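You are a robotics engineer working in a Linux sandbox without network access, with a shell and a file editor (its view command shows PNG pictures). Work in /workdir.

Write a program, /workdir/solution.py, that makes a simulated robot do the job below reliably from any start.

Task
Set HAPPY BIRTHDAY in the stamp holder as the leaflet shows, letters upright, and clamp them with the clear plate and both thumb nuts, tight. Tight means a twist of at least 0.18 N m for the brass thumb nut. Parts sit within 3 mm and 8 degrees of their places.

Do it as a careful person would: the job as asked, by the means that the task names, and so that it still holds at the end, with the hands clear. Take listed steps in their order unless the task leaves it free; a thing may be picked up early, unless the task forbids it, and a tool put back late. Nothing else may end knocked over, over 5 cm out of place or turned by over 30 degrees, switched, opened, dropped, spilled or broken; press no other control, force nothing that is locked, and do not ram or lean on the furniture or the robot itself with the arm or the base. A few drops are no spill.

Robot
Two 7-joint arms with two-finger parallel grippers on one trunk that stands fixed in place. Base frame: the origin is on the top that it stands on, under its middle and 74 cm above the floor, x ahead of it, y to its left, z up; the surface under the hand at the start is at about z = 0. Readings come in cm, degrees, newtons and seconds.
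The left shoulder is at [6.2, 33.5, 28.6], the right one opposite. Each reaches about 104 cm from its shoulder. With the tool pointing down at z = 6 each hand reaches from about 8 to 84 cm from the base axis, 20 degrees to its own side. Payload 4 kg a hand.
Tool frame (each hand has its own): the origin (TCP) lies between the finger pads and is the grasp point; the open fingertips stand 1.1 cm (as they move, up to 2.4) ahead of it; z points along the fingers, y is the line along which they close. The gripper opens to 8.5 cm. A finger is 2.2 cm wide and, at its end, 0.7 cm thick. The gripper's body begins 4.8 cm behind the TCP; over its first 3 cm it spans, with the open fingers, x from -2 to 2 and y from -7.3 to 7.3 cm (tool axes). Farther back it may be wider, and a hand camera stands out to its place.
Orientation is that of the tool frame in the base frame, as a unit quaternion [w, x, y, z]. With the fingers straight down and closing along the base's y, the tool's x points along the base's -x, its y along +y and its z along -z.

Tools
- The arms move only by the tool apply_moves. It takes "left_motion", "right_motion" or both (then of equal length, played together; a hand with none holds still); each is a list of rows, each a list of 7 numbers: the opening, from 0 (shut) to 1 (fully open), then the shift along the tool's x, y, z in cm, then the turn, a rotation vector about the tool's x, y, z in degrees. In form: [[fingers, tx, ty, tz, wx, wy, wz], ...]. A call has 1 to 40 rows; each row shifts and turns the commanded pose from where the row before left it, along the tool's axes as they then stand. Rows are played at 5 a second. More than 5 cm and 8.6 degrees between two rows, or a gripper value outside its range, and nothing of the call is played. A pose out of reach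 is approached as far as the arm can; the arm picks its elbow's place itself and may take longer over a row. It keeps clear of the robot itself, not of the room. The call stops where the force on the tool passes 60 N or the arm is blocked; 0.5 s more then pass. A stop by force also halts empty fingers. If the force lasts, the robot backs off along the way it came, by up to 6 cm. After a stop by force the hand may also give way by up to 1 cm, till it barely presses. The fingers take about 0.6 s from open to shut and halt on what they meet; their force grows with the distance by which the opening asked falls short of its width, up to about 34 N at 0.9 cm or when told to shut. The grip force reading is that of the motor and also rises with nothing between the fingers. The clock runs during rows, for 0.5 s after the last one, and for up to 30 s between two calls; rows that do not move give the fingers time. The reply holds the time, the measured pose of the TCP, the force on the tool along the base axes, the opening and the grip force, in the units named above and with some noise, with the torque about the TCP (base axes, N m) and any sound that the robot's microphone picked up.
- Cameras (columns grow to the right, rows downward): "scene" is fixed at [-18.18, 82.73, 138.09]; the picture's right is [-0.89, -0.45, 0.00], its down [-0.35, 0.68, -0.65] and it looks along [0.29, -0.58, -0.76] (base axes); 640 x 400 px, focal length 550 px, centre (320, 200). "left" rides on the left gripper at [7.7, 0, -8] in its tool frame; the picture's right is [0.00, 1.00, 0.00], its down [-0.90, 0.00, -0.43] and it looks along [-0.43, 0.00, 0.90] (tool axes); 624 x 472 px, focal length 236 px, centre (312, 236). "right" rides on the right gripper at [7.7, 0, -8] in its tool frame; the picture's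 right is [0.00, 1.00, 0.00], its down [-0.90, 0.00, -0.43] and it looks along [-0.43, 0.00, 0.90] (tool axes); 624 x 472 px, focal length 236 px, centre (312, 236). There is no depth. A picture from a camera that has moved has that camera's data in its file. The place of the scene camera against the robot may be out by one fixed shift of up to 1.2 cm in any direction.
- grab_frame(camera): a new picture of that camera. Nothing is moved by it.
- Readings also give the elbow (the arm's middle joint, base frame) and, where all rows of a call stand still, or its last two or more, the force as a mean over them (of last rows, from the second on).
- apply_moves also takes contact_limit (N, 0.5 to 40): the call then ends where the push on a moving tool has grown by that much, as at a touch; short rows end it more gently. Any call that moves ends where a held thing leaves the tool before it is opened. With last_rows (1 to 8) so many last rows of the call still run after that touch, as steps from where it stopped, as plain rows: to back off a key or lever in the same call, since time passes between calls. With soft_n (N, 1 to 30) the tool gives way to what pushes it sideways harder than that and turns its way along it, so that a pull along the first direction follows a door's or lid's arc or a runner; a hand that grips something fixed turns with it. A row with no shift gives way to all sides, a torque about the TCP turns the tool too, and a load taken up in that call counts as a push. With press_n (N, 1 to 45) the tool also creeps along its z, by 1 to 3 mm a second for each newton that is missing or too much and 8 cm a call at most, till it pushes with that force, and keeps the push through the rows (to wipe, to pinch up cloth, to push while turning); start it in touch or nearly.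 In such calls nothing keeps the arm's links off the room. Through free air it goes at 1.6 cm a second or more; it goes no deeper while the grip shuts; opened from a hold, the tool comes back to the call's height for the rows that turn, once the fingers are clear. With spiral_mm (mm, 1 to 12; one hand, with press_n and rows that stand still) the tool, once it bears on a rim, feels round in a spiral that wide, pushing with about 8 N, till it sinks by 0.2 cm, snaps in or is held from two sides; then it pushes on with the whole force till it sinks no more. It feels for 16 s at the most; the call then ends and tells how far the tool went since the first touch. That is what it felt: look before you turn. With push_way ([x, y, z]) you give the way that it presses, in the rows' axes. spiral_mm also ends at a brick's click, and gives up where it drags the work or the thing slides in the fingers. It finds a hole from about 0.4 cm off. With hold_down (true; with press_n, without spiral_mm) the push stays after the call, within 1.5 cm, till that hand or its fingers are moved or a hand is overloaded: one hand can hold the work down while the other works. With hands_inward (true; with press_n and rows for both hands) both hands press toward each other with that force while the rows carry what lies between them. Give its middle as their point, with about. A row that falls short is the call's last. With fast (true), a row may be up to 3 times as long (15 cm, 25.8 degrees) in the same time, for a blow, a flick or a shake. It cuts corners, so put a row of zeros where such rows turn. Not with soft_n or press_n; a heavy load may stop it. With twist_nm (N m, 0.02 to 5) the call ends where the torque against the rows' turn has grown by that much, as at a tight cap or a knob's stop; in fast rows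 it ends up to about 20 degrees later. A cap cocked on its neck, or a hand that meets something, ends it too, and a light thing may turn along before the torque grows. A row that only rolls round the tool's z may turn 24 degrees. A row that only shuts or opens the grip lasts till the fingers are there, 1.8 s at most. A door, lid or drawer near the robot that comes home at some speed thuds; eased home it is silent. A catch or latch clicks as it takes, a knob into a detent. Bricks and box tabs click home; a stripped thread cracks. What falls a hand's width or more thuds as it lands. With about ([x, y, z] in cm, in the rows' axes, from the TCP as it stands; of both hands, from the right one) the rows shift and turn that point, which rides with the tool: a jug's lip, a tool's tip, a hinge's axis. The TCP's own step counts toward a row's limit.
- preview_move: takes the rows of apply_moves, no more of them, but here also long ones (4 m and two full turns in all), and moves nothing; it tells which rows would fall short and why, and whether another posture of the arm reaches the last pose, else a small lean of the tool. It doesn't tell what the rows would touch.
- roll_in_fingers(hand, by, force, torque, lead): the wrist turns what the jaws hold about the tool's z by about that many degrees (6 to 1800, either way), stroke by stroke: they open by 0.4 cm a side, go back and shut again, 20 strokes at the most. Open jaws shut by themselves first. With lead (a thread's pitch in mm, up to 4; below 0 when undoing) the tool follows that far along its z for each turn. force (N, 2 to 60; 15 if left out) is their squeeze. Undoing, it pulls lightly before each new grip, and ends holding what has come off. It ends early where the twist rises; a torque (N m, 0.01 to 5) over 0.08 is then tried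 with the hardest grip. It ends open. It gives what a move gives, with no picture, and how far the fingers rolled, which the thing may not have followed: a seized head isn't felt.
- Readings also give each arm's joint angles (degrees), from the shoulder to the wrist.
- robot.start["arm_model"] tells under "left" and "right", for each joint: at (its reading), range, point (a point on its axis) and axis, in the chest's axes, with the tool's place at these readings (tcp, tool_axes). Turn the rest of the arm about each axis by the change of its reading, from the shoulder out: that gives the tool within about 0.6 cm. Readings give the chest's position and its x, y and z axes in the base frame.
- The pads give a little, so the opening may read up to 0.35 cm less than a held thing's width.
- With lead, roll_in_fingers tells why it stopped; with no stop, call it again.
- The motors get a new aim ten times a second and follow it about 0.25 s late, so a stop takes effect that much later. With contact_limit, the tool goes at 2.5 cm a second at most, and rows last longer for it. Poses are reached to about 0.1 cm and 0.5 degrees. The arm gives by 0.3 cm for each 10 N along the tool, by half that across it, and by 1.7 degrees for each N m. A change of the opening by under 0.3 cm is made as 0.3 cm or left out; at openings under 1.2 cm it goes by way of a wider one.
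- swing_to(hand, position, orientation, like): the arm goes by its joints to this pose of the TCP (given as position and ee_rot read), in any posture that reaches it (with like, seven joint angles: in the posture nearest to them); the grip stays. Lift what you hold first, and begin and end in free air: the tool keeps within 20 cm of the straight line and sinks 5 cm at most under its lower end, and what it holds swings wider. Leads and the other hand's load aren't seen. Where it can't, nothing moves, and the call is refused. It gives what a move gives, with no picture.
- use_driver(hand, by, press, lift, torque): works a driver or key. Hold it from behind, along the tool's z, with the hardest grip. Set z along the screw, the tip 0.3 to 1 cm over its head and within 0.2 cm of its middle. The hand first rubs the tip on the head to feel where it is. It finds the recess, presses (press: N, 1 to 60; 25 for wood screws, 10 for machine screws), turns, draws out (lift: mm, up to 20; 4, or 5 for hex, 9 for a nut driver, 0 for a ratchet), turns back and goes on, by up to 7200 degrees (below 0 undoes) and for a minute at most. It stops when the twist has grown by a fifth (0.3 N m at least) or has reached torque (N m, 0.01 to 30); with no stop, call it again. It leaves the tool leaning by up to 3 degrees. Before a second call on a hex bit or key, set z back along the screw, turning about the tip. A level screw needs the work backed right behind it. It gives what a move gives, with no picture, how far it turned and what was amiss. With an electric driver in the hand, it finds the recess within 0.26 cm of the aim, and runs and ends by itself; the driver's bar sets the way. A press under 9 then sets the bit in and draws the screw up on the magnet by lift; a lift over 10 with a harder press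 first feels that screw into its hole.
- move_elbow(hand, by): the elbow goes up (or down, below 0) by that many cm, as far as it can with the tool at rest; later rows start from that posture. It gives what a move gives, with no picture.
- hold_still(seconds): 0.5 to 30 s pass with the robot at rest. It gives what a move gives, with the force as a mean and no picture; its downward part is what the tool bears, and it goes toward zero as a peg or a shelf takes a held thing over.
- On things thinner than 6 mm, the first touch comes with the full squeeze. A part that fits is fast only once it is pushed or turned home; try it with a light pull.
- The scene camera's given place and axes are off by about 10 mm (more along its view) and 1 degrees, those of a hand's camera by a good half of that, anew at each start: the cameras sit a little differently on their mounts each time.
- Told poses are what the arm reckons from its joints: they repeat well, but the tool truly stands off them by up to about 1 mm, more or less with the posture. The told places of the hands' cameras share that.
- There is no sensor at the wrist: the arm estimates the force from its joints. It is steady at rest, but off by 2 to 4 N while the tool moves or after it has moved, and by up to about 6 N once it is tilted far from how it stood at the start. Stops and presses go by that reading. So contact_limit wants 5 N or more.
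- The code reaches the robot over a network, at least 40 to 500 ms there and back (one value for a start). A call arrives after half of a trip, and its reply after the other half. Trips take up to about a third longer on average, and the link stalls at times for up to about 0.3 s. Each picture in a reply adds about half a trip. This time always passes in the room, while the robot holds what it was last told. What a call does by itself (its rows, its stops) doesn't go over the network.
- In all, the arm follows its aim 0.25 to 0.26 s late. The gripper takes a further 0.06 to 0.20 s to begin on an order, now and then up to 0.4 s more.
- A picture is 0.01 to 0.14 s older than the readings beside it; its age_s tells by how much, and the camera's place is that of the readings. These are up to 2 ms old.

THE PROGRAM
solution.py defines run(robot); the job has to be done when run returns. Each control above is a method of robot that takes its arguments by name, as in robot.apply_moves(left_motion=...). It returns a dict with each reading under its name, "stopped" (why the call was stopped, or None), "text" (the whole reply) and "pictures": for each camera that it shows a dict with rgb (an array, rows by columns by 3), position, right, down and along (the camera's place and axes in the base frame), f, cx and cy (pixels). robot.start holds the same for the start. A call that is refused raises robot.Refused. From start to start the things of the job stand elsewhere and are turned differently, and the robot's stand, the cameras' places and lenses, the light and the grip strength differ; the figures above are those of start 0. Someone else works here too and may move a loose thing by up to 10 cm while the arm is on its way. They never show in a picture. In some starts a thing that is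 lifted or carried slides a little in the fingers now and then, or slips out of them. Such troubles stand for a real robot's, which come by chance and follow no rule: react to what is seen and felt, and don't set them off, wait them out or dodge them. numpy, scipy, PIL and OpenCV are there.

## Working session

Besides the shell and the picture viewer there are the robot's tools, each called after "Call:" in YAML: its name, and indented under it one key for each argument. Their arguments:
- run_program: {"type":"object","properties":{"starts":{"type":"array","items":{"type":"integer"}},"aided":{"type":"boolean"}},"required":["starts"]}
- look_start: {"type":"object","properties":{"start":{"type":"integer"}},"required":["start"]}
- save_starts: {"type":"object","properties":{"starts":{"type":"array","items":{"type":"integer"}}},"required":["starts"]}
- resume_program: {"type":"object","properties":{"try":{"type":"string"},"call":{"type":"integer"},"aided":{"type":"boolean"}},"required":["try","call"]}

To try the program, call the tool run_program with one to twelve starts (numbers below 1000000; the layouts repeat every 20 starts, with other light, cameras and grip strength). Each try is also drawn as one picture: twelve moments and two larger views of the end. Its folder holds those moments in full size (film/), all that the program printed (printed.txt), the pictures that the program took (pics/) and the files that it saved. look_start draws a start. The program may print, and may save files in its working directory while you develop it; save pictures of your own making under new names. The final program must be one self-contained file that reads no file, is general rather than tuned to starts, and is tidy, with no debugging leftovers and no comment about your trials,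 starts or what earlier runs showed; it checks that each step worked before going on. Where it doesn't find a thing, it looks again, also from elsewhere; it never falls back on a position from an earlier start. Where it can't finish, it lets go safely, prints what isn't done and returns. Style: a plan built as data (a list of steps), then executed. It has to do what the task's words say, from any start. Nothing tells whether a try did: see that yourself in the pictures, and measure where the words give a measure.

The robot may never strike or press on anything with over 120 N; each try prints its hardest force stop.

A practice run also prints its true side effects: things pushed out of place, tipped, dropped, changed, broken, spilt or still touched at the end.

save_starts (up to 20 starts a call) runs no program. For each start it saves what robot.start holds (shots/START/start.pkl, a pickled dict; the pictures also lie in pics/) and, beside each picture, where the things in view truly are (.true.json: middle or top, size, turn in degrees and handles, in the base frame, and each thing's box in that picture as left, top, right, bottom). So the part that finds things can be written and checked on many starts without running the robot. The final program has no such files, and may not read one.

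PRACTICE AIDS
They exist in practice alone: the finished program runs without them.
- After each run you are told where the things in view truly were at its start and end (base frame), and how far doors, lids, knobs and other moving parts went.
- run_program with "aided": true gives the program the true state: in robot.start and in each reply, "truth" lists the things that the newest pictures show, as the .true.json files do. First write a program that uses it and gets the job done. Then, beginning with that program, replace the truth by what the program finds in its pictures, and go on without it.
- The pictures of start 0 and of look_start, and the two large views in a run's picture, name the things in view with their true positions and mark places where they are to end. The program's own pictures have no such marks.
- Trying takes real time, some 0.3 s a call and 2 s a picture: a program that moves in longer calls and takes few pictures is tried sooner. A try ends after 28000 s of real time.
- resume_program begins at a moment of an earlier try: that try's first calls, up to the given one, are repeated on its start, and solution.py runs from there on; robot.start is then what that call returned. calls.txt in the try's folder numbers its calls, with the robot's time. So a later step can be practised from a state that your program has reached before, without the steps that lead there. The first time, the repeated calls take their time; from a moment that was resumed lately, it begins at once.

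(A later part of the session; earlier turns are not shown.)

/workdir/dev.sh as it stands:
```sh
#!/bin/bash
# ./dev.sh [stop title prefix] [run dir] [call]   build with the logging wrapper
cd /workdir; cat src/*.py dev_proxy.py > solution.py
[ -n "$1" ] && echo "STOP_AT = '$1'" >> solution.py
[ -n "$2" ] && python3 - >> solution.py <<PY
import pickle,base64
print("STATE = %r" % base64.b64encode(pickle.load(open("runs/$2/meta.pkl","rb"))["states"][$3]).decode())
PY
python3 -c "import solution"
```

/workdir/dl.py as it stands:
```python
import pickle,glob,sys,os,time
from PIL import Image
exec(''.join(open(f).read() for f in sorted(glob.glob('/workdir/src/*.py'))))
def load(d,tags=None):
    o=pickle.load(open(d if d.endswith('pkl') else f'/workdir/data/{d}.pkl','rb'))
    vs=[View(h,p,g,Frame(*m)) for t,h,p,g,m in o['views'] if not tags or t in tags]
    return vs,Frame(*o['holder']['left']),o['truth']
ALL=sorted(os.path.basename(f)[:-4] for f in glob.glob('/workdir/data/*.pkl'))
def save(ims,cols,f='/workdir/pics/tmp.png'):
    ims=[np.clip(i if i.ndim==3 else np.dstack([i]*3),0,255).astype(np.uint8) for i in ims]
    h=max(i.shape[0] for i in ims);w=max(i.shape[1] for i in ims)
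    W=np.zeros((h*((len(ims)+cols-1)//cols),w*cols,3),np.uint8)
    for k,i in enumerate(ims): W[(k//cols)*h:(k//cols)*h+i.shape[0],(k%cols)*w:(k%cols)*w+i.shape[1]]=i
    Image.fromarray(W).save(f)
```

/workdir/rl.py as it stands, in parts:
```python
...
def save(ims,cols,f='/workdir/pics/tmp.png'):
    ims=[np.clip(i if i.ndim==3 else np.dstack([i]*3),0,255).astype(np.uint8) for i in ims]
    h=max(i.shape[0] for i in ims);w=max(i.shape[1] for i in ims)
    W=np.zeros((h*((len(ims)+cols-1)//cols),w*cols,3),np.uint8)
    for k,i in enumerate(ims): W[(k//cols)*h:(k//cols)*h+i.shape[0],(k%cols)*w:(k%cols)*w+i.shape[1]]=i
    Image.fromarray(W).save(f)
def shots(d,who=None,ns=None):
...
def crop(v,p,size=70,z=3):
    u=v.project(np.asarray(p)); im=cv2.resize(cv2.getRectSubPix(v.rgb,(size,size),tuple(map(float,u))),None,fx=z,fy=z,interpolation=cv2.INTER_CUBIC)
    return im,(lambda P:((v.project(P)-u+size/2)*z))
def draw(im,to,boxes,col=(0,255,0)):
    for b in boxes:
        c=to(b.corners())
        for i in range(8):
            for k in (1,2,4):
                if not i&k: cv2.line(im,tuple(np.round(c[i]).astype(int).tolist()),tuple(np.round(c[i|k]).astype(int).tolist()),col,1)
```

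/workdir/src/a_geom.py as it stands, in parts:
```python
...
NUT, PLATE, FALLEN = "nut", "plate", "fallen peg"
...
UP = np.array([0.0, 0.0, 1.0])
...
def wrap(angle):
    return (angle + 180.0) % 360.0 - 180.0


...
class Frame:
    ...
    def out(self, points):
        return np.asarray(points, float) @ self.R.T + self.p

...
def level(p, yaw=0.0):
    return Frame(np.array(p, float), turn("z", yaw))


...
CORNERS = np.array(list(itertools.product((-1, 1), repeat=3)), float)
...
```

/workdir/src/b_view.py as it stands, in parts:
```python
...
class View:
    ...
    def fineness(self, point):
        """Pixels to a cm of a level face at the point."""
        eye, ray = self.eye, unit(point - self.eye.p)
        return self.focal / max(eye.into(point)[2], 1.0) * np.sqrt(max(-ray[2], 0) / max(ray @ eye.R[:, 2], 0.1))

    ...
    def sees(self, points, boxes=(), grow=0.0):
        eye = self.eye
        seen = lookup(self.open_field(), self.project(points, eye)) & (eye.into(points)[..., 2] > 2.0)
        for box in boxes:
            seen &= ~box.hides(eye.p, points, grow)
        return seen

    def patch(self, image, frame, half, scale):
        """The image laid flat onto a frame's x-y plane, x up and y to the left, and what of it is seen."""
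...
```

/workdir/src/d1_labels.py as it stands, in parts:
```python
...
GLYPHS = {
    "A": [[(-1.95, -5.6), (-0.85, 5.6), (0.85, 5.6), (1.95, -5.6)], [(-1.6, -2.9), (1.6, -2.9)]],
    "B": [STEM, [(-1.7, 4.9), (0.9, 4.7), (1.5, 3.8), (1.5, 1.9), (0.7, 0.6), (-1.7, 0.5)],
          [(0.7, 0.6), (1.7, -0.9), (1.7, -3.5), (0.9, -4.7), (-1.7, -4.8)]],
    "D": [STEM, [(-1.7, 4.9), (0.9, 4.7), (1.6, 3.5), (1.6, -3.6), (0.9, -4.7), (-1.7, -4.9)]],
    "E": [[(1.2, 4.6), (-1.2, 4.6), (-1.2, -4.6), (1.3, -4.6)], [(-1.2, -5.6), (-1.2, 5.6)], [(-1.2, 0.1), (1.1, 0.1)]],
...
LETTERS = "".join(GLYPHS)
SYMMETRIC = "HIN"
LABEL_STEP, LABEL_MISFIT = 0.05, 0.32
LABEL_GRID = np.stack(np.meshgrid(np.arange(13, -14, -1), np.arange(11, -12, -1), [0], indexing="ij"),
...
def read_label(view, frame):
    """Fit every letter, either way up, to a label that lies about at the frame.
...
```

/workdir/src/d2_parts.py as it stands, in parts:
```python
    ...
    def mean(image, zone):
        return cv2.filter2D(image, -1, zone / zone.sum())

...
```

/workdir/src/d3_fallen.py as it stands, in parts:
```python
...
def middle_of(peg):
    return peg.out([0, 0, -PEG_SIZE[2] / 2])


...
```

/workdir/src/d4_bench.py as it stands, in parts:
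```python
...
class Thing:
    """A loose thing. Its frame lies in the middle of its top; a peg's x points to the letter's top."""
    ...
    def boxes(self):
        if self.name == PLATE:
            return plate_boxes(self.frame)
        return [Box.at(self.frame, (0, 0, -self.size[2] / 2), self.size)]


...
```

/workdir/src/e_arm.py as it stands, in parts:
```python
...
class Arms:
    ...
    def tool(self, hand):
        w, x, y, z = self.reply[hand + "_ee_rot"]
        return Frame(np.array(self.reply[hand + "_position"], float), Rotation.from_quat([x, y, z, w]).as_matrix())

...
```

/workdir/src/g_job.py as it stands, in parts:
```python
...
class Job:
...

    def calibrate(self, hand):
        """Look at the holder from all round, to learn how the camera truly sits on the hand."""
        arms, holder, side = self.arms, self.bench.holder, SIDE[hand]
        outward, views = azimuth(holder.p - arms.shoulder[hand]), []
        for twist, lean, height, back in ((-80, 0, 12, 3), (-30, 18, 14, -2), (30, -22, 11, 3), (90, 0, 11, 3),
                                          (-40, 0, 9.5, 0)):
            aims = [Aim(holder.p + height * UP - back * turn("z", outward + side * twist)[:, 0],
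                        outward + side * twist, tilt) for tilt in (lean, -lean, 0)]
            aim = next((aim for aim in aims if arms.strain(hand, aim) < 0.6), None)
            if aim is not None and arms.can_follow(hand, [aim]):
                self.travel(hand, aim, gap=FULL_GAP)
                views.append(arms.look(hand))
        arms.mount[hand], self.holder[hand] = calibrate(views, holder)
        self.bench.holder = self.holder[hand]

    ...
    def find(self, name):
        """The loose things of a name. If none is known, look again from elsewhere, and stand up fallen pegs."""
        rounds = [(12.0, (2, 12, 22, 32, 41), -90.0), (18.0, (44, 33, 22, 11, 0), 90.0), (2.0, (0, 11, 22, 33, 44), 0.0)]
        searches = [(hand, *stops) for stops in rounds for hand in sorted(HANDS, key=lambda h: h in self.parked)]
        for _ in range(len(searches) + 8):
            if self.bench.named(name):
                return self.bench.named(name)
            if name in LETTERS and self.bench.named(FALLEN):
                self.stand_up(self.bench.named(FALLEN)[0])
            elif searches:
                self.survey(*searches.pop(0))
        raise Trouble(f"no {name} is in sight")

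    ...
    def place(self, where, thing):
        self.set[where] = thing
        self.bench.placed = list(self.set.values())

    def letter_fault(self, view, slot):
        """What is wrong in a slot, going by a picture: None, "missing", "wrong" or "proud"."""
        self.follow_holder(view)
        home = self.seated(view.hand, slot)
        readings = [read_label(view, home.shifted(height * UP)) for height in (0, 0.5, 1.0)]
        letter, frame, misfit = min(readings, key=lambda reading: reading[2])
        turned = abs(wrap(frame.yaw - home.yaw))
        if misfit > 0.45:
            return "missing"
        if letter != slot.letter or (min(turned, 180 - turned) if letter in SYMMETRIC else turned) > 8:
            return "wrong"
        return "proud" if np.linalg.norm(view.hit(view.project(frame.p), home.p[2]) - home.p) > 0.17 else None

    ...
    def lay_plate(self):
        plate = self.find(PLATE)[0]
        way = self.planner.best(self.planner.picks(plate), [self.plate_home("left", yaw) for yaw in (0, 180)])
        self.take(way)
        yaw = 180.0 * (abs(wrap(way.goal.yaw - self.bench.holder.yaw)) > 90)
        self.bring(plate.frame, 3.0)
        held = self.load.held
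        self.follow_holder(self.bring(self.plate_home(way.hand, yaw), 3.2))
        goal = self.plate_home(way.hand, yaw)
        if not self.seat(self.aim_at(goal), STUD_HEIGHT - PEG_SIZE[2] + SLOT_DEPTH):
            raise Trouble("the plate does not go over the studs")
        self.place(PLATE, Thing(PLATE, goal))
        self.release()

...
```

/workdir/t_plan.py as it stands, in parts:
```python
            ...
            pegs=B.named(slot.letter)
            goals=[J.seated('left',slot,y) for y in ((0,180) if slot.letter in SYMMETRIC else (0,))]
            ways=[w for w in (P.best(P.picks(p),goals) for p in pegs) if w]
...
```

View /workdir/pics/tmp.png

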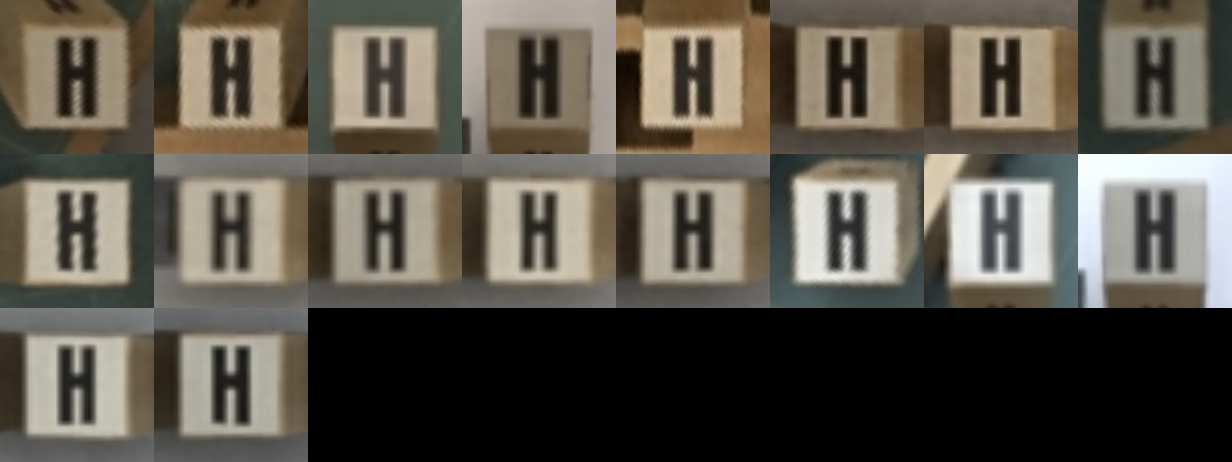

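```bash
cd /workdir && cat > t_hi.py <<'EOF'
from rl import *
import dl
ims=[]
def each():
    for d in dl.ALL:
        vs,h,T=dl.load(d)
        for v in vs: yield d,v,T
    for d in ['011_start9','011_start12','011_start17']:
        for s in shots(d):
            if not('calibrate' in s.who or not s.truth or s.bench is None): yield d,s.view,s.truth
for d,v,T in each():
        for t in T:
            if t['name'] in('letter i peg',) and t['tilt']<3:
                f=level(np.array(t['centre'])+2*UP,t['yaw']+90)
                if v.fineness(f.p)<12.5 or not v.sees(f.out(CORNERS[::2]*(.7,.7,0))).all(): continue
                L,g,m=read_label(v,f)
                if m>0.3: continue
                g2=g@level([0,0,0],180) if abs(wrap(g.yaw-f.yaw))>90 else g
                im,_=v.patch(v.rgb,g2,(1.1,1.1),70); ims.append(im)
                b=im[...,2]; pv=b[:,50:104].mean(1); ph=b[50:104].mean(0)
                def edges(p):
                    e=np.gradient(p); a=15+e[15:36].argmax(); c=118+e[118:140].argmin(); return (a+c)/2-76.5,c-a
                pv=np.r_[b[:,35:58].T,b[:,96:119].T].mean(0)
                print(d,'fine %.0f'%v.fineness(f.p),edges(pv),edges(ph))
save(ims[:24],8)
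EOF
python3 t_hi.py
```

```text
009_start1 fine 17 (np.float64(-0.5), np.int64(100)) (np.float64(0.5), np.int64(102))
009_start13 fine 14 (np.float64(1.0), np.int64(103)) (np.float64(-1.0), np.int64(103))
009_start17 fine 13 (np.float64(0.5), np.int64(104)) (np.float64(0.0), np.int64(103))
009_start6 fine 13 (np.float64(1.5), np.int64(100)) (np.float64(0.0), np.int64(101))
010_start15 fine 15 (np.float64(0.5), np.int64(102)) (np.float64(-5.5), np.int64(112))
010_start5 fine 15 (np.float64(0.5), np.int64(104)) (np.float64(-0.5), np.int64(104))
010_start6 fine 13 (np.float64(1.0), np.int64(101)) (np.float64(0.5), np.int64(102))
011_start12 fine 15 (np.float64(-1.0), np.int64(101)) (np.float64(1.0), np.int64(103))
011_start12 fine 15 (np.float64(0.0), np.int64(101)) (np.float64(0.0), np.int64(101))
011_start17 fine 13 (np.float64(1.0), np.int64(103)) (np.float64(0.0), np.int64(103))
```

```bash
cd /workdir && python3 - <<'EOF'
s=open('src/d1_labels.py').read()
s=s.replace('SYMMETRIC = "HIN"\n','')
open('src/d1_labels.py','w').write(s)
s=open('src/g_job.py').read()
s=s.replace('if slot.letter in SYMMETRIC else','if slot.letter == "I" else').replace('if letter in SYMMETRIC else','if letter in "HI" else')
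s=s.replace("        held = self.load.held\n","").replace("if name in LETTERS and","if name in GLYPHS and")
open('src/g_job.py','w').write(s)
s=open('t_plan.py').read().replace('in SYMMETRIC','== "I"'); open('t_plan.py','w').write(s)
EOF
./dev.sh "run down the left"
```

```text
(no output)
```

Call:
run_program:
  starts: [0,1,3,5,6,7,11,12]
  aided: true

```text
start 0: the program ran to its end; ended at 654 s after 414 calls; force stops 0; side effects: none; picture: runs/012_start0/film.png
truly, at the start (base frame, cm): letter h peg middle [43.3, 11.2, 3.5], turned 52.0 degrees; letter a peg middle [48.4, -28.8, 3.5], turned 177.0 degrees; letter p peg middle [42.1, 7.0, 3.5], turned -93.0 degrees; letter p peg middle [41.3, -38.2, 3.5], turned 57.0 degrees; letter y peg middle [37.4, 21.4, 3.5], turned -169.0 degrees; letter b peg middle [37.7, -23.5, 3.5], turned -60.0 degrees; letter i peg middle [51.0, 11.1, 1.3], turned -1.0 degrees; letter r peg middle [46.1, -22.4, 3.5], turned 33.0 degrees; letter t peg middle [37.7, 7.1, 3.5], turned -100.0 degrees; letter h peg middle [39.8, -41.6, 3.5], turned 153.0 degrees; letter d peg middle [31.1, 25.5, 3.5], turned 164.0 degrees; letter a peg middle [33.1, -6.7, 3.5], turned -52.0 degrees; letter y peg middle [30.7, -27.4, 3.5], turned -50.0 degrees; clamp plate middle [38.5, -7.0, 4.0], turned -90.0 degrees; brass thumb nut middle [46.8, -5.3, 2.4], turned -175.0 degrees; brass thumb nut middle [46.7, -12.4, 2.4], turned -154.0 degrees
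truly, at the end (base frame, cm): letter a peg middle [25.2, -12.0, 3.6], turned -90.0 degrees; letter p peg middle [28.9, -7.0, 3.6], turned -90.0 degrees; letter p peg middle [29.0, -9.2, 3.9], turned -90.0 degrees; letter y peg middle [25.1, -14.0, 3.6], turned -90.0 degrees; letter r peg middle [25.2, -4.1, 3.6], turned -90.0 degrees; letter t peg middle [25.2, -6.1, 3.6], turned -90.0 degrees; letter h peg middle [25.1, -8.1, 3.6], turned -90.0 degrees; letter d peg middle [25.1, -10.1, 3.6], turned -90.0 degrees; letter a peg middle [28.9, -5.0, 3.6], turned -90.0 degrees; letter y peg middle [29.0, -11.0, 3.6], turned -90.0 degrees; clamp plate middle [26.9, -7.1, 7.6], turned -90.0 degrees; brass thumb nut middle [46.8, -5.3, 2.4], turned -175.0 degrees; brass thumb nut middle [46.7, -12.4, 2.4], turned -154.0 degrees; stamp holder middle [27.1, -7.0, 4.6], turned -90.0 degrees; stamp setting board middle [33.0, -7.0, 1.4], turned -90.0 degrees; letter k peg middle [34.5, -28.6, 3.7], turned -90.0 degrees
[116] set letter 5, Y: the Y is no longer where it was seen
[216] set letter 8, R: the R is no longer where it was seen
[219] set letter 8, R: the R does not go into its slot
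[324] set letter 12, A: the A is no longer where it was seen
[341] set letter 12, A: the A is no longer where it was seen
[386] set letter 13, Y: the right hand did not get where it was sent: stopped in row 15 (right hand): the arm was blocked (upper arm on something outside); the commanded pose is now the measured one
dev stop

start 1: the program ran to its end; ended at 364 s after 279 calls; force stops 0; side effects: none; picture: runs/012_start1/film.png
truly, at the start (base frame, cm): letter h peg middle [36.1, 14.2, 3.5], turned -75.0 degrees; letter a peg middle [45.8, -23.5, 2.5], turned 2.0 degrees; letter p peg middle [31.8, 6.9, 3.5], turned 161.0 degrees; letter p peg middle [26.9, -52.7, 0.8], turned 137.0 degrees; letter y peg middle [23.0, 28.7, 3.5], turned -149.0 degrees; letter b peg middle [33.6, -26.7, 3.5], turned -155.0 degrees; letter i peg middle [41.0, 21.7, 3.5], turned -174.0 degrees; letter r peg middle [40.3, -10.3, 3.5], turned 45.0 degrees; letter t peg middle [24.2, 6.4, 3.5], turned 162.0 degrees; letter h peg middle [26.5, -42.6, 3.5], turned -166.0 degrees; letter d peg middle [34.5, 19.0, 3.5], turned -131.0 degrees; letter a peg middle [41.6, -2.9, 3.5], turned -57.0 degrees; letter y peg middle [37.8, -25.6, 3.5], turned -159.0 degrees; clamp plate middle [33.5, -7.0, 4.0], turned -90.0 degrees; brass thumb nut middle [41.6, 14.7, 2.4], turned 108.0 degrees; brass thumb nut middle [41.6, -17.3, 2.4], turned -64.0 degrees
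truly, at the end (base frame, cm): letter h peg middle [23.9, -3.0, 3.6], turned -90.0 degrees; letter a peg middle [41.0, 6.9, 3.5], turned -90.0 degrees; letter p peg middle [23.9, -7.0, 3.6], turned -90.0 degrees; letter p peg middle [15.1, -21.1, 2.3], turned 90.0 degrees; letter y peg middle [23.0, 28.7, 3.5], turned -149.0 degrees; letter b peg middle [33.6, -26.7, 3.5], turned -155.0 degrees; letter i peg middle [41.0, 21.7, 3.5], turned -174.0 degrees; letter r peg middle [40.3, -10.3, 3.5], turned 45.0 degrees; letter t peg middle [24.2, 6.4, 3.5], turned 162.0 degrees; letter h peg middle [26.5, -42.6, 3.5], turned -166.0 degrees; letter d peg middle [34.5, 19.0, 3.5], turned -131.0 degrees; letter a peg middle [23.9, -5.0, 3.6], turned -90.0 degrees; letter y peg middle [37.8, -25.6, 3.5], turned -159.0 degrees; clamp plate middle [33.5, -7.0, 4.0], turned -90.0 degrees; brass thumb nut middle [41.6, 14.7, 2.4], turned 108.0 degrees; brass thumb nut middle [41.6, -17.3, 2.4], turned -64.0 degrees
[104] set letter 4, P: the fingers did not close on the fallen peg
[119] set letter 4, P: the fingers met something on the way down to the fallen peg
[200] set letter 4, P: the right hand did not get where it was sent: stopped in row 3 (right hand): the arm was blocked (upper arm on something outside); the commanded pose is now the measured one
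[237] set letter 4, P: the right hand did not get where it was sent: stopped in row 2 (right hand): the arm was blocked; the commanded pose is now the measured one
[251] set letter 4, P: the right hand did not get where it was sent: stopped in row 4 (right hand): the arm was blocked; the commanded pose is now the measured one
[265] set letter 4, P: the right hand did not get where it was sent: stopped in row 5 (right hand): the arm was blocked (upper arm on something outside); the commanded pose is now the measured one
Not done: set letter 4, P

start 3: the program ran to its end; ended at 868 s after 378 calls; force stops 0; side effects: none; picture: runs/012_start3/film.png
truly, at the start (base frame, cm): letter h peg middle [31.6, 21.3, 3.5], turned -99.0 degrees; letter a peg middle [35.4, -27.7, 3.5], turned -155.0 degrees; letter p peg middle [38.7, 17.6, 3.5], turned 127.0 degrees; letter p peg middle [36.5, -22.0, 3.5], turned -14.0 degrees; letter y peg middle [24.9, 30.4, 3.5], turned 84.0 degrees; letter b peg middle [28.0, 8.6, 3.5], turned -89.0 degrees; letter i peg middle [43.1, 25.1, 3.5], turned -115.0 degrees; letter r peg middle [35.9, -6.8, 3.5], turned -37.0 degrees; letter t peg middle [39.5, 22.5, 3.5], turned -99.0 degrees; letter h peg middle [25.9, -28.5, 3.5], turned -164.0 degrees; letter d peg middle [43.0, 16.4, 3.5], turned -75.0 degrees; letter a peg middle [40.4, 8.3, 3.5], turned 34.0 degrees; letter y peg middle [26.3, -5.6, 3.5], turned 33.0 degrees; clamp plate middle [33.5, 8.0, 4.0], turned -90.0 degrees; brass thumb nut middle [26.4, 23.0, 2.4], turned -117.0 degrees; brass thumb nut middle [39.7, 4.1, 2.4], turned 4.0 degrees
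truly, at the end (base frame, cm): letter h peg middle [23.9, 12.0, 3.6], turned -89.0 degrees; letter a peg middle [23.9, 10.0, 3.6], turned -90.0 degrees; letter p peg middle [23.9, 8.1, 3.6], turned -90.0 degrees; letter p peg middle [24.0, 6.1, 3.6], turned -91.0 degrees; letter y peg middle [20.2, 1.0, 3.6], turned -89.0 degrees; letter b peg middle [20.1, 15.1, 3.6], turned -90.0 degrees; letter i peg middle [20.1, 13.1, 3.6], turned -90.0 degrees; letter r peg middle [20.1, 11.1, 3.6], turned -90.0 degrees; letter t peg middle [20.1, 9.0, 3.6], turned -90.0 degrees; letter h peg middle [20.1, 7.0, 3.6], turned -90.0 degrees; letter d peg middle [20.1, 5.0, 3.6], turned -90.0 degrees; letter a peg middle [20.1, 3.1, 3.6], turned -90.0 degrees; letter y peg middle [23.9, 4.0, 3.6], turned -90.0 degrees; clamp plate middle [22.1, 7.9, 7.3], turned -90.0 degrees; brass thumb nut middle [26.4, 23.0, 2.4], turned -117.0 degrees; brass thumb nut middle [39.7, 4.1, 2.4], turned 4.0 degrees
[150] set letter 7, I: the I is no longer where it was seen
[196] set letter 9, T: the T does not go into its slot
[271] set letter 13, Y: the Y does not go into its slot
[307] set letter 13, Y: the Y does not go into its slot
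[330] set letter 13, Y: the Y does not go into its slot
dev stop

start 5: the program ran to its end; ended at 470 s after 267 calls; force stops 0; side effects: none; picture: runs/012_start5/film.png
truly, at the start (base frame, cm): letter h peg middle [41.1, 27.7, 3.5], turned -149.0 degrees; letter a peg middle [49.9, -16.6, 2.0], turned -179.0 degrees; letter p peg middle [43.8, 10.1, 3.5], turned -127.0 degrees; letter p peg middle [26.3, -27.8, 3.5], turned -121.0 degrees; letter y peg middle [37.6, 40.7, 3.5], turned 158.0 degrees; letter b peg middle [46.2, -1.1, 3.5], turned -128.0 degrees; letter i peg middle [40.9, 38.8, 3.5], turned -33.0 degrees; letter r peg middle [33.7, -5.5, 3.5], turned -54.0 degrees; letter t peg middle [26.1, 21.7, 3.5], turned 8.0 degrees; letter h peg middle [40.8, -16.1, 3.5], turned 25.0 degrees; letter d peg middle [43.7, 33.6, 3.5], turned -151.0 degrees; letter a peg middle [44.4, 13.6, 3.5], turned 156.0 degrees; letter y peg middle [27.5, -9.0, 3.7], turned -90.0 degrees; clamp plate middle [38.5, 8.0, 4.0], turned -90.0 degrees; brass thumb nut middle [46.9, 24.6, 2.4], turned -167.0 degrees; brass thumb nut middle [46.8, -12.4, 2.4], turned -154.0 degrees
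truly, at the end (base frame, cm): letter h peg middle [25.1, 7.0, 3.6], turned -90.0 degrees; letter a peg middle [25.1, 3.0, 3.6], turned -90.0 degrees; letter p peg middle [28.9, 8.0, 3.6], turned -90.0 degrees; letter p peg middle [28.8, 6.0, 3.6], turned -90.0 degrees; letter y peg middle [25.1, 0.9, 3.6], turned -90.0 degrees; letter b peg middle [25.1, 15.1, 3.6], turned -90.0 degrees; letter i peg middle [25.1, 13.0, 3.6], turned -90.0 degrees; letter r peg middle [25.0, 11.0, 3.6], turned -90.0 degrees; letter t peg middle [25.1, 9.0, 3.6], turned -89.0 degrees; letter h peg middle [28.8, 12.1, 3.6], turned -91.0 degrees; letter d peg middle [25.0, 4.9, 3.6], turned -90.0 degrees; letter a peg middle [28.8, 10.0, 3.6], turned -91.0 degrees; letter y peg middle [28.8, 4.0, 3.6], turned -90.0 degrees; clamp plate middle [27.0, 8.1, 7.3], turned -90.0 degrees; brass thumb nut middle [46.9, 24.6, 2.4], turned -167.0 degrees; brass thumb nut middle [46.8, -12.4, 2.4], turned -154.0 degrees
[137] set letter 7, I: the I or its neighbours have been moved
[204] set letter 12, A: the right hand did not get where it was sent: stopped in row 11 (right hand): the held thing left the tool; the commanded pose is now the measured one
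dev stop

start 6: the program ran to its end; ended at 782 s after 295 calls; force stops 0; side effects: none; picture: runs/012_start6/film.png
truly, at the start (base frame, cm): letter h peg middle [33.1, 0.6, 3.5], turned -44.0 degrees; letter a peg middle [47.3, -22.5, 3.5], turned 16.0 degrees; letter p peg middle [45.2, 14.6, 3.5], turned 29.0 degrees; letter p peg middle [29.5, -33.0, 3.5], turned -30.0 degrees; letter y peg middle [31.5, 34.4, 2.3], turned -169.0 degrees; letter b peg middle [27.5, -18.6, 3.7], turned -90.0 degrees; letter i peg middle [25.6, 36.5, 3.5], turned 87.0 degrees; letter r peg middle [32.9, 8.8, 3.5], turned -94.0 degrees; letter t peg middle [44.8, 1.8, 3.5], turned 120.0 degrees; letter h peg middle [48.5, -10.5, 3.5], turned 57.0 degrees; letter d peg middle [37.6, 33.4, 3.5], turned -19.0 degrees; letter a peg middle [46.2, 23.9, 3.5], turned 163.0 degrees; letter y peg middle [43.6, -8.0, 3.5], turned -16.0 degrees; clamp plate middle [38.5, 3.0, 4.0], turned -90.0 degrees; brass thumb nut middle [43.5, 18.5, 2.4], turned 94.0 degrees; brass thumb nut middle [38.6, -17.2, 2.4], turned -179.0 degrees
truly, at the end (base frame, cm): letter h peg middle [28.9, 7.1, 3.6], turned -89.0 degrees; letter a peg middle [47.3, -22.5, 3.5], turned 16.0 degrees; letter p peg middle [28.9, 1.0, 3.6], turned -90.0 degrees; letter p peg middle [29.0, -0.9, 3.6], turned -90.0 degrees; letter y peg middle [31.5, 34.4, 2.3], turned -169.0 degrees; letter b peg middle [27.5, -18.6, 3.7], turned -90.0 degrees; letter i peg middle [25.6, 36.5, 3.5], turned 87.0 degrees; letter r peg middle [32.9, 8.8, 3.5], turned -94.0 degrees; letter t peg middle [44.8, 1.8, 3.5], turned 120.0 degrees; letter h peg middle [48.5, -10.5, 3.5], turned 57.0 degrees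; letter d peg middle [37.6, 33.4, 3.5], turned -19.0 degrees; letter a peg middle [29.0, 5.0, 3.6], turned -90.0 degrees; letter y peg middle [46.2, -4.9, 3.5], turned -90.0 degrees; clamp plate middle [38.5, 3.0, 4.0], turned -90.0 degrees; brass thumb nut middle [43.5, 18.5, 2.4], turned 94.0 degrees; brass thumb nut middle [38.6, -17.2, 2.4], turned -179.0 degrees
[103] set letter 4, P: the P does not go into its slot
[136] set letter 4, P: the P or its neighbours have been moved
[155] set letter 5, Y: the Y does not go into its slot
[179] set letter 5, Y: the Y does not go into its slot
[203] set letter 5, Y: the Y does not go into its slot
[226] set letter 5, Y: the Y does not go into its slot
[249] set letter 5, Y: the Y does not go into its slot
[272] set letter 5, Y: the Y does not go into its slot
Not done: set letter 5, Y

start 7: the program ran to its end; ended at 468 s after 298 calls; force stops 0; side effects: none; picture: runs/012_start7/film.png
truly, at the start (base frame, cm): letter h peg middle [40.9, 17.2, 3.5], turned -80.0 degrees; letter a peg middle [26.7, -26.2, 3.5], turned -173.0 degrees; letter p peg middle [33.3, 13.2, 3.5], turned -26.0 degrees; letter p peg middle [25.4, -38.4, 3.5], turned 30.0 degrees; letter y peg middle [40.1, 25.9, 3.5], turned -95.0 degrees; letter b peg middle [26.1, -22.5, 3.5], turned -117.0 degrees; letter i peg middle [22.7, 35.9, 3.5], turned -96.0 degrees; letter r peg middle [24.5, -16.2, 3.5], turned -32.0 degrees; letter t peg middle [27.7, 11.6, 3.5], turned 48.0 degrees; letter h peg middle [43.6, -25.4, 3.5], turned -170.0 degrees; letter d peg middle [26.1, 37.3, 3.5], turned -91.0 degrees; letter a peg middle [28.0, -9.7, 3.5], turned -12.0 degrees; letter y peg middle [32.8, -19.4, 3.5], turned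 19.0 degrees; clamp plate middle [33.5, -2.0, 4.0], turned -90.0 degrees; brass thumb nut middle [41.8, 0.6, 2.4], turned 125.0 degrees; brass thumb nut middle [39.7, -11.9, 2.4], turned 34.0 degrees
truly, at the end (base frame, cm): letter h peg middle [20.1, -2.9, 3.6], turned -91.0 degrees; letter a peg middle [20.1, -6.9, 3.6], turned -86.0 degrees; letter p peg middle [23.9, -1.9, 3.6], turned -90.0 degrees; letter p peg middle [23.9, -3.9, 3.6], turned -89.0 degrees; letter y peg middle [23.9, -5.9, 3.6], turned -90.0 degrees; letter b peg middle [20.1, 5.0, 3.6], turned -90.0 degrees; letter i peg middle [20.1, 3.1, 3.6], turned -90.0 degrees; letter r peg middle [20.2, 1.1, 3.6], turned -90.0 degrees; letter t peg middle [20.2, -0.9, 3.6], turned -90.0 degrees; letter h peg middle [23.9, 2.0, 3.6], turned -90.0 degrees; letter d peg middle [20.1, -4.9, 3.6], turned -90.0 degrees; letter a peg middle [24.0, 0.1, 3.6], turned -90.0 degrees; letter y peg middle [20.1, -8.9, 3.6], turned -90.0 degrees; clamp plate middle [22.1, -2.0, 7.3], turned -90.0 degrees; brass thumb nut middle [41.8, 0.6, 2.4], turned 125.0 degrees; brass thumb nut middle [39.7, -11.9, 2.4], turned 34.0 degrees
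[156] set letter 7, I: the I or its neighbours have been moved
[160] set letter 7, I: the I or its neighbours have been moved
[163] set letter 7, I: the I or its neighbours have been moved
[178] set letter 7, I: the I or its neighbours have been moved
dev stop

start 11: the program ran to its end; ended at 582 s after 325 calls; force stops 0; side effects: none; picture: runs/012_start11/film.png
truly, at the start (base frame, cm): letter h peg middle [32.9, 11.3, 3.5], turned 174.0 degrees; letter a peg middle [37.5, -38.4, 3.5], turned -131.0 degrees; letter p peg middle [26.4, 11.6, 2.3], turned -171.0 degrees; letter p peg middle [25.9, -35.0, 3.5], turned 39.0 degrees; letter y peg middle [35.6, 27.8, 3.5], turned 13.0 degrees; letter b peg middle [41.6, -15.0, 3.5], turned 105.0 degrees; letter i peg middle [35.6, 35.9, 3.5], turned 145.0 degrees; letter r peg middle [41.9, -5.9, 3.5], turned 62.0 degrees; letter t peg middle [36.9, 17.0, 3.5], turned 69.0 degrees; letter h peg middle [37.3, -26.8, 3.5], turned -161.0 degrees; letter d peg middle [26.8, 37.8, 3.5], turned -5.0 degrees; letter a peg middle [41.4, 5.6, 3.5], turned 33.0 degrees; letter y peg middle [25.7, -22.2, 3.5], turned 137.0 degrees; clamp plate middle [33.5, -2.0, 4.0], turned -90.0 degrees; brass thumb nut middle [41.3, 14.0, 2.4], turned 79.0 degrees; brass thumb nut middle [33.4, -20.4, 2.4], turned 28.0 degrees
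truly, at the end (base frame, cm): letter h peg middle [23.9, 2.0, 3.6], turned -90.0 degrees; letter a peg middle [24.0, 0.0, 3.6], turned -90.0 degrees; letter p peg middle [24.0, -4.0, 3.6], turned -90.0 degrees; letter p peg middle [24.0, -2.0, 3.6], turned -90.0 degrees; letter y peg middle [24.0, -6.0, 3.6], turned -90.0 degrees; letter b peg middle [20.1, 5.0, 3.6], turned -90.0 degrees; letter i peg middle [20.1, 3.0, 3.6], turned 90.0 degrees; letter r peg middle [20.0, 1.0, 3.6], turned -89.0 degrees; letter t peg middle [20.1, -1.0, 3.6], turned -89.0 degrees; letter h peg middle [20.1, -3.1, 3.6], turned -90.0 degrees; letter d peg middle [20.1, -5.1, 3.6], turned -90.0 degrees; letter a peg middle [20.1, -7.1, 3.6], turned -90.0 degrees; letter y peg middle [20.2, -9.1, 3.6], turned -90.0 degrees; clamp plate middle [22.0, -1.9, 7.3], turned -89.0 degrees; brass thumb nut middle [41.3, 14.0, 2.4], turned 79.0 degrees; brass thumb nut middle [33.4, -20.4, 2.4], turned 28.0 degrees
[111] set letter 4, P: the arm can't follow the planned path
[253] set letter 11, D: the D is no longer where it was seen
dev stop

start 12: the program ran to its end; ended at 461 s after 286 calls; force stops 0; side effects: none; picture: runs/012_start12/film.png
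truly, at the start (base frame, cm): letter h peg middle [50.8, 18.0, 3.5], turned 69.0 degrees; letter a peg middle [47.1, -36.0, 3.5], turned -101.0 degrees; letter p peg middle [40.8, 11.4, 3.5], turned -169.0 degrees; letter p peg middle [52.8, -5.9, 3.5], turned 121.0 degrees; letter y peg middle [44.1, 33.1, 3.5], turned 41.0 degrees; letter b peg middle [42.8, -23.1, 3.5], turned 110.0 degrees; letter i peg middle [45.4, 20.2, 3.5], turned 91.0 degrees; letter r peg middle [49.4, -2.6, 3.5], turned 3.0 degrees; letter t peg middle [38.2, -2.2, 3.5], turned -160.0 degrees; letter h peg middle [44.4, -28.6, 3.5], turned 172.0 degrees; letter d peg middle [31.2, 36.3, 3.5], turned -96.0 degrees; letter a peg middle [49.2, 14.6, 3.5], turned -28.0 degrees; letter y peg middle [48.7, -12.6, 3.5], turned 65.0 degrees; clamp plate middle [43.5, -2.0, 4.0], turned -90.0 degrees; brass thumb nut middle [49.8, 6.9, 2.4], turned -171.0 degrees; brass thumb nut middle [49.7, -21.6, 2.4], turned -63.0 degrees
truly, at the end (base frame, cm): letter h peg middle [33.9, 2.0, 3.6], turned -90.0 degrees; letter a peg middle [34.0, 0.0, 3.6], turned -89.0 degrees; letter p peg middle [34.0, -4.0, 3.6], turned -90.0 degrees; letter p peg middle [33.9, -2.0, 3.6], turned -90.0 degrees; letter y peg middle [34.0, -6.0, 3.6], turned -90.0 degrees; letter b peg middle [30.1, 5.0, 3.6], turned -90.0 degrees; letter i peg middle [30.1, 3.0, 3.6], turned 90.0 degrees; letter r peg middle [30.2, 1.0, 3.6], turned -90.0 degrees; letter t peg middle [30.1, -1.0, 3.6], turned -90.0 degrees; letter h peg middle [30.1, -3.0, 3.6], turned -90.0 degrees; letter d peg middle [30.1, -4.9, 3.6], turned -90.0 degrees; letter a peg middle [30.2, -7.0, 3.6], turned -90.0 degrees; letter y peg middle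 [30.2, -9.0, 3.6], turned -90.0 degrees; clamp plate middle [32.1, -2.0, 7.3], turned -90.0 degrees; brass thumb nut middle [49.8, 6.9, 2.4], turned -171.0 degrees; brass thumb nut middle [49.7, -21.6, 2.4], turned -63.0 degrees
[193] set letter 11, D: the D is no longer where it was seen
[236] set letter 13, Y: the Y does not go into its slot
dev stop
```

```bash
cd /workdir
cat > t_slip.py <<'EOF'
from rl import *
ims=[]
for d in sorted(glob.glob('runs/012*')):
    d=d[5:]; log=open(f'runs/{d}/log.txt').read().split('\n')
    for s in shots(d,'bring'):
        w=s.load
        if w.thing.name==PLATE: continue
        f=s.view.tool@w.held; mid=middle_of(f)
        T=[t for t in s.truth if 'peg' in t['name']]
        t=min(T,key=lambda t:np.linalg.norm(t['centre']-mid))
        e=(np.array(t['centre'])-mid)@s.view.tool.R
        nxt=[l for l in log if l.startswith(f'{s.n+2} ')][0]
        feel='feel' in nxt
        if feel or np.abs(e).max()>0.17 or abs(t['tilt']-f.tilt)>1.5:
            print(d,s.n,s.who[10:],w.hand[0],w.thing.name,'e(tool)',e.round(2),'tilt',t['tilt'],'%.0f'%f.tilt,'dyaw %.0f'%wrap(t['yaw']+90-f.yaw),'lean %.0f yaw %.0f'%(w.place.lean,w.place.yaw),'FEEL' if feel else '')
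            im,to=crop(s.view,f.out([0,0,-.5]),90,2.3); draw(im,to,[Thing('A',f).boxes[0]]); cv2.putText(im,f'{d[9:]}:{s.n}',(2,12),0,.45,(255,255,0)); ims.append(im)
save(ims[:30],6)
EOF
python3 t_slip.py
```

```text
012_start0 129 <set_letter r Y e(tool) [-0.17  0.06  0.03] tilt 0 0 dyaw -0 lean 20 yaw -90 FEEL
012_start0 171 <put_down<stand_up<find<way_to_slot<set_letter l fallen peg e(tool) [ 0.34 -0.04 -0.05] tilt 89 90 dyaw -14 lean 5 yaw 90 
012_start0 258 <set_letter r R e(tool) [-0.12  0.04  0.02] tilt 1 0 dyaw -0 lean 0 yaw -90 FEEL
012_start0 269 <put_down<recover r R e(tool) [-0.18  0.06 -0.03] tilt 0 0 dyaw 0 lean 0 yaw -30 
012_start1 137 <put_down<stand_up<find<way_to_slot<set_letter l fallen peg e(tool) [-0.07 -0.07  0.12] tilt 84 90 dyaw -98 lean 2 yaw -90 
012_start11 75 <set_letter l H e(tool) [-0.11 -0.05  0.18] tilt 0 0 dyaw -0 lean 10 yaw 0 
012_start11 100 <set_letter r P e(tool) [-0.14  0.04 -0.01] tilt 1 1 dyaw -0 lean 20 yaw -90 FEEL
012_start11 195 <set_letter r B e(tool) [ 0.02 -0.04 -0.03] tilt 0 0 dyaw -1 lean 0 yaw 91 FEEL
012_start11 210 <set_letter l I e(tool) [-0.04  0.02  0.09] tilt 0 0 dyaw 0 lean 10 yaw -89 FEEL
012_start11 223 <set_letter l R e(tool) [0.02 0.01 0.24] tilt 0 0 dyaw -0 lean 10 yaw -89 
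012_start11 235 <set_letter l T e(tool) [-0.05 -0.01  0.02] tilt 0 0 dyaw -0 lean 20 yaw -89 FEEL
012_start11 292 <set_letter l A e(tool) [0.03 0.02 0.04] tilt 1 0 dyaw 0 lean -10 yaw -89 FEEL
012_start12 125 <set_letter l Y e(tool) [ 0.18 -0.02  0.07] tilt 1 0 dyaw 0 lean 0 yaw -89 
012_start12 138 <set_letter r B e(tool) [0.04 0.03 0.07] tilt 0 0 dyaw -0 lean 20 yaw 180 FEEL
012_start12 244 <set_letter l Y e(tool) [ 0.11 -0.06  0.05] tilt 1 0 dyaw -1 lean 0 yaw -89 FEEL
012_start12 267 <set_letter l Y e(tool) [ 0.03 -0.01  0.01] tilt 1 0 dyaw 0 lean 0 yaw -89 FEEL
012_start3 112 <set_letter r P e(tool) [ 0.01 -0.01 -0.1 ] tilt 0 0 dyaw -0 lean 10 yaw -90 FEEL
012_start3 132 <set_letter l Y e(tool) [ 0.08 -0.05 -0.01] tilt 1 0 dyaw 0 lean 10 yaw -90 FEEL
012_start3 146 <set_letter r B e(tool) [ 0.25  0.03 -0.2 ] tilt 1 0 dyaw 0 lean 0 yaw 90 
012_start3 177 <set_letter l I e(tool) [0.   0.03 0.01] tilt 1 0 dyaw -1 lean 20 yaw -90 FEEL
012_start3 205 <set_letter l T e(tool) [ 0.06 -0.06 -0.01] tilt 1 0 dyaw -0 lean 10 yaw -90 FEEL
012_start3 216 <put_down<recover l T e(tool) [-0.04  0.   -0.28] tilt 2 0 dyaw 0 lean 10 yaw -0 
012_start3 228 <set_letter l T e(tool) [0.06 0.   0.09] tilt 1 0 dyaw -0 lean 10 yaw -90 FEEL
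012_start3 292 <set_letter r Y e(tool) [ 0.04  0.07 -0.12] tilt 1 0 dyaw 0 lean 0 yaw 90 FEEL
012_start3 315 <set_letter r Y e(tool) [ 0.06  0.01 -0.12] tilt 1 0 dyaw 0 lean 0 yaw 90 FEEL
012_start3 338 <set_letter r Y e(tool) [ 0.08  0.01 -0.15] tilt 0 0 dyaw -0 lean 0 yaw 90 FEEL
012_start5 121 <set_letter r Y e(tool) [-0.02  0.19  0.01] tilt 1 0 dyaw -0 lean 10 yaw 90 
012_start5 133 <set_letter r B e(tool) [-0.04  0.09  0.18] tilt 0 0 dyaw 1 lean 0 yaw 90 
012_start5 149 <set_letter l I e(tool) [0.04 0.06 0.08] tilt 1 0 dyaw -0 lean 20 yaw -90 FEEL
012_start6 112 <set_letter r P e(tool) [ 0.02 -0.   -0.02] tilt 1 0 dyaw -1 lean 10 yaw -90 FEEL
012_start6 123 <put_down<recover r P e(tool) [ 0.01  0.03 -0.18] tilt 3 0 dyaw -0 lean 10 yaw -89 
012_start6 147 <set_letter r P e(tool) [-0.08  0.02 -0.08] tilt 1 0 dyaw 0 lean 10 yaw 90 FEEL
012_start6 164 <set_letter l Y e(tool) [ 0.1   0.02 -0.08] tilt 1 0 dyaw 0 lean 0 yaw -90 FEEL
012_start6 175 <put_down<recover l Y e(tool) [ 0.1   0.03 -2.33] tilt 1 0 dyaw -0 lean 0 yaw -90 
012_start6 188 <set_letter r Y e(tool) [-0.21 -0.01  0.04] tilt 1 0 dyaw 0 lean 0 yaw 90 FEEL
012_start6 199 <put_down<recover r Y e(tool) [-0.35 -0.01 -2.38] tilt 1 0 dyaw 0 lean 0 yaw 91 
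012_start6 211 <set_letter r Y e(tool) [-0.15  0.01 -0.09] tilt 0 0 dyaw 0 lean 0 yaw 90 FEEL
012_start6 222 <put_down<recover r Y e(tool) [-0.14 -0.01 -2.45] tilt 1 0 dyaw 0 lean 0 yaw 91 
012_start6 234 <set_letter r Y e(tool) [-0.14 -0.03 -0.08] tilt 0 0 dyaw 0 lean 0 yaw 90 FEEL
012_start6 245 <put_down<recover r Y e(tool) [-0.33  0.   -2.29] tilt 1 0 dyaw 0 lean 0 yaw 91 
012_start6 257 <set_letter r Y e(tool) [-0.16  0.05 -0.06] tilt 1 0 dyaw 0 lean 0 yaw 90 FEEL
012_start6 268 <put_down<recover r Y e(tool) [-0.23 -0.04 -2.39] tilt 0 0 dyaw 0 lean 0 yaw 91 
012_start6 280 <set_letter r Y e(tool) [-0.13 -0.02 -0.1 ] tilt 1 0 dyaw 0 lean 0 yaw 90 FEEL
012_start6 291 <put_down<recover r Y e(tool) [-0.26 -0.04 -1.97] tilt 1 0 dyaw 0 lean 0 yaw 91 
012_start7 112 <set_letter r P e(tool) [-0.21  0.09  0.1 ] tilt 1 0 dyaw -0 lean 20 yaw -90 FEEL
012_start7 126 <set_letter l Y e(tool) [0.02 0.07 0.02] tilt 0 0 dyaw 0 lean 10 yaw -90 FEEL
012_start7 140 <put_down<set_aside<way_to_slot<set_letter r B e(tool) [-0.24 -0.07  0.1 ] tilt 1 0 dyaw 0 lean 20 yaw 65 
012_start7 152 <set_letter r B e(tool) [-0.23 -0.03  0.07] tilt 1 0 dyaw 1 lean 0 yaw 90 
012_start7 203 <set_letter l R e(tool) [-0.02  0.01  0.3 ] tilt 0 0 dyaw 0 lean 10 yaw -90 
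012_start7 277 <set_letter l Y e(tool) [-0.13  0.06  0.02] tilt 1 0 dyaw 0 lean 0 yaw -90 FEEL
```

```bash
cd /workdir && cat > lg.sh <<'EOF'
#!/bin/bash
# lg.sh run from to [width]
awk -v a=$2 -v b=$3 '($1+0>=a && $1+0<=b){p=1} ($1+0>b){p=0} p' runs/$1/log.txt | grep -v " PIC " | sed -e 's/<set_letter//; s/<way_to_slot//; s/ fast=True//; s/contact_limit/cl/; s/; the commanded pose is now the measured one//; s/stopped in row/STOP/; s/ (right hand)//; s/ (left hand)//' | cut -c1-${4:-260}
EOF
chmod +x lg.sh; ./lg.sh 012_start6 92 122; cat > t_hold.py <<'EOF'
from rl import *
for d in sys.argv[1:]:
    last={}; out=[]
    for s in shots(d):
        for h,f in s.holder.items():
            k=(*f.p.round(2).tolist(),round(f.yaw,1))
            if last.get(h)!=k: out.append('%d%s %.2f %.2f %.2f %.1f'%(s.n,h[0],*k)); last[h]=k
    print(d,' | '.join(out))
EOF
python3 t_hold.py 012_start6
```

```text
93 t123.8 mv travel<take left=10 -> [45.14, 14.67, 9.54] y28.1 l-0.4 r0.5 g2.59 F [-0.6, 0.6, -1.0]  J 34 32 13 107 -9 42 -45
95 t126.7 mv take left=5 cl=9 -> [45.31, 14.74, 6.27] y28.2 l0.1 r0.4 g2.59 F [-0.9, -0.2, 0.3]  J 33 36 11 108 -11 37 -43
96 t128.1 mv grip<take left=1 -> [45.32, 14.72, 6.3] y28.2 l0.0 r0.4 g1.51 F [-0.6, -0.5, 0.7]  J 33 36 11 108 -11 37 -43
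97 t129.7 mv take left=2 cl=20 -> [45.3, 14.77, 8.24] y28.1 l-0.1 r-0.1 g1.51 F [-0.9, 0.0, -2.2]  J 33 34 12 107 -10 40 -43
98 t134.7 mv travel<bring left=21 -> [28.89, 3.07, 11.02] y-89.8 l0.2 r0.0 g1.51 F [-1.2, 0.3, -0.5]  J 38 27 -19 115 14 40 24
100 t138.6 mv lower<seat left=12 cl=7 -> [28.95, 2.93, 6.46] y-89.8 l-0.1 r0.1 g1.49 F [-1.3, -3.5, 3.8]  J 41 33 -16 118 17 32 21
101 t140.4 mv grip<release left=1 -> [28.95, 2.94, 6.45] y-89.8 l-0.1 r0.1 g2.59 F [-0.5, -0.5, 0.5]  J 41 33 -16 118 17 31 21
102 t141.8 mv release left=3 -> [28.95, 3.03, 9.73] y-89.8 l-0.1 r0.1 g2.59 F [-1.0, -0.8, -1.6]  J 39 29 -18 116 15 37 23
== set letter 4, P try 0 after call 103 cpu 7
104 t145.2 mv park<take left=10 -> [40.13, 42.99, 27.21] y-60.0 l0.1 r-0.1 g2.59 F [0.1, -1.9, -0.5]  J -15 9 2 104 0 68 77
106 t148.5 mv travel<take right=10 -> [29.79, -33.23, 10.23] y-30.5 l10.0 r-0.2 g2.59 F [-0.8, 0.8, -1.0]  J 14 20 25 133 -18 40 -5
108 t151.7 mv take right=6 cl=9 -> [29.9, -33.15, 6.16] y-29.9 l10.2 r-0.2 g2.59 F [0.2, 0.5, -1.6]  J 10 27 20 135 -24 31 2
109 t152.8 mv grip<take right=1 -> [29.91, -33.15, 6.18] y-29.9 l10.1 r-0.1 g1.51 F [0.4, 0.5, -1.1]  J 10 27 20 135 -24 31 2
110 t154.4 mv take right=3 cl=20 -> [29.85, -33.16, 8.2] y-29.9 l10.1 r-0.1 g1.51 F [0.1, 2.0, -1.8]  J 12 23 23 134 -21 36 -2
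111 t158.2 mv travel<bring right=14 -> [28.91, 0.87, 10.86] y-89.5 l10.3 r0.1 g1.51 F [-0.5, 0.8, -0.1]  J 87 32 51 120 -51 43 -92
113 t161.4 mv lower<seat right=12 cl=7 -> [28.91, 0.93, 7.56] y-89.4 l10.5 r0.1 g1.49 F [0.0, 1.7, -0.2] STOP 9: the force on the tool changed by as much as was asked; the commanded pose now lies on the row's line, as far along as the tool got J 83 36 46 122 -
114 t178.8 mv feel<seat right=3 press_n=8 spiral_mm=3 push_way=[0.18, 0.0, 0.98] -> [28.93, 0.91, 7.23] y-88.1 l10.1 r0.3 g1.49 F [1.4, -1.1, 8.0] the right tool went since the first touch: [0.02, -0.07, -0.34] J 82 36 44 122 -57 38 -86
115 t180.0 mv seat right=2 -> [28.74, 0.87, 8.17] y-88.6 l10.0 r0.5 g1.51 F [2.5, -0.2, -2.5]  J 84 34 45 122 -55 38 -88
116 t181.9 mv lower<seat right=8 cl=7 -> [28.89, 0.88, 7.27] y-89.1 l10.0 r-0.2 g1.51 F [0.4, 1.2, -0.5] STOP 5: the force on the tool changed by as much as was asked; the commanded pose now lies on the row's line, as far along as the tool got J 82 36 44 121 -
117 t199.0 mv feel<seat right=3 press_n=8 spiral_mm=3 push_way=[0.17, -0.0, 0.98] -> [29.13, 0.8, 6.95] y-88.6 l11.2 r-1.3 g1.51 F [-9.3, -0.3, 7.2] the right tool went since the first touch: [0.25, -0.12, -0.32] J 78 35 40 121 -57 38 -84
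118 t200.3 mv seat right=2 -> [29.7, 0.7, 8.22] y-90.0 l11.1 r-0.4 g1.51 F [0.0, 1.0, -0.7]  J 80 34 43 121 -55 38 -88
119 t201.9 mv lower<seat right=9 cl=7 -> [28.87, 0.9, 8.18] y-90.0 l9.7 r0.0 g1.51 F [0.1, 0.5, 0.5] STOP 4: the force on the tool changed by as much as was asked; the commanded pose now lies on the row's line, as far along as the tool got J 82 34 44 121 -53 3
120 t208.4 mv feel<seat right=3 press_n=8 spiral_mm=3 push_way=[0.17, -0.0, 0.99] -> [29.15, 1.19, 7.41] y-89.7 l10.0 r-0.4 g1.51 F [0.1, -0.6, -0.3] the right tool went since the first touch: [0.26, 0.24, -0.74] | STOP 3: it sank and bears again, or is held f
121 t209.6 mv seat right=2 -> [29.1, 1.18, 8.51] y-89.7 l10.0 r-0.4 g1.51 F [0.4, 0.9, -0.8]  J 82 34 43 120 -52 39 -92
-- trouble
122 t213.1 mv travel<bring<put_down<recover right=13 -> [45.13, -16.97, 8.98] y-89.6 l9.9 r-0.1 g1.51 F [0.5, 0.9, -0.9]  J 45 37 44 113 -49 49 -61
012_start6 22l 27.02 3.03 3.20 -0.0 | 53r 26.99 3.13 3.12 0.5 | 77r 27.03 3.10 3.09 0.5 | 82r 27.00 3.11 3.08 0.5 | 91l 27.01 3.06 3.22 -0.0 | 94l 27.02 3.05 3.21 -0.0 | 103l 27.03 3.03 3.21 -0.0 | 107l 27.04 3.04 3.21 -0.0 | 123r 26.98 3.12 3.08 0.6 | 155r 27.04 3.06 3.09 0.7 | 159r 27.05 3.05 3.09 0.7 | 175l 27.09 2.98 3.20 0.1 | 199r 27.04 3.07 3.10 0.6 | 222r 27.05 3.07 3.11 0.7 | 245r 27.05 3.08 3.12 0.7 | 268r 27.03 3.10 3.10 0.7 | 291r 27.07 3.09 3.11 0.7
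```

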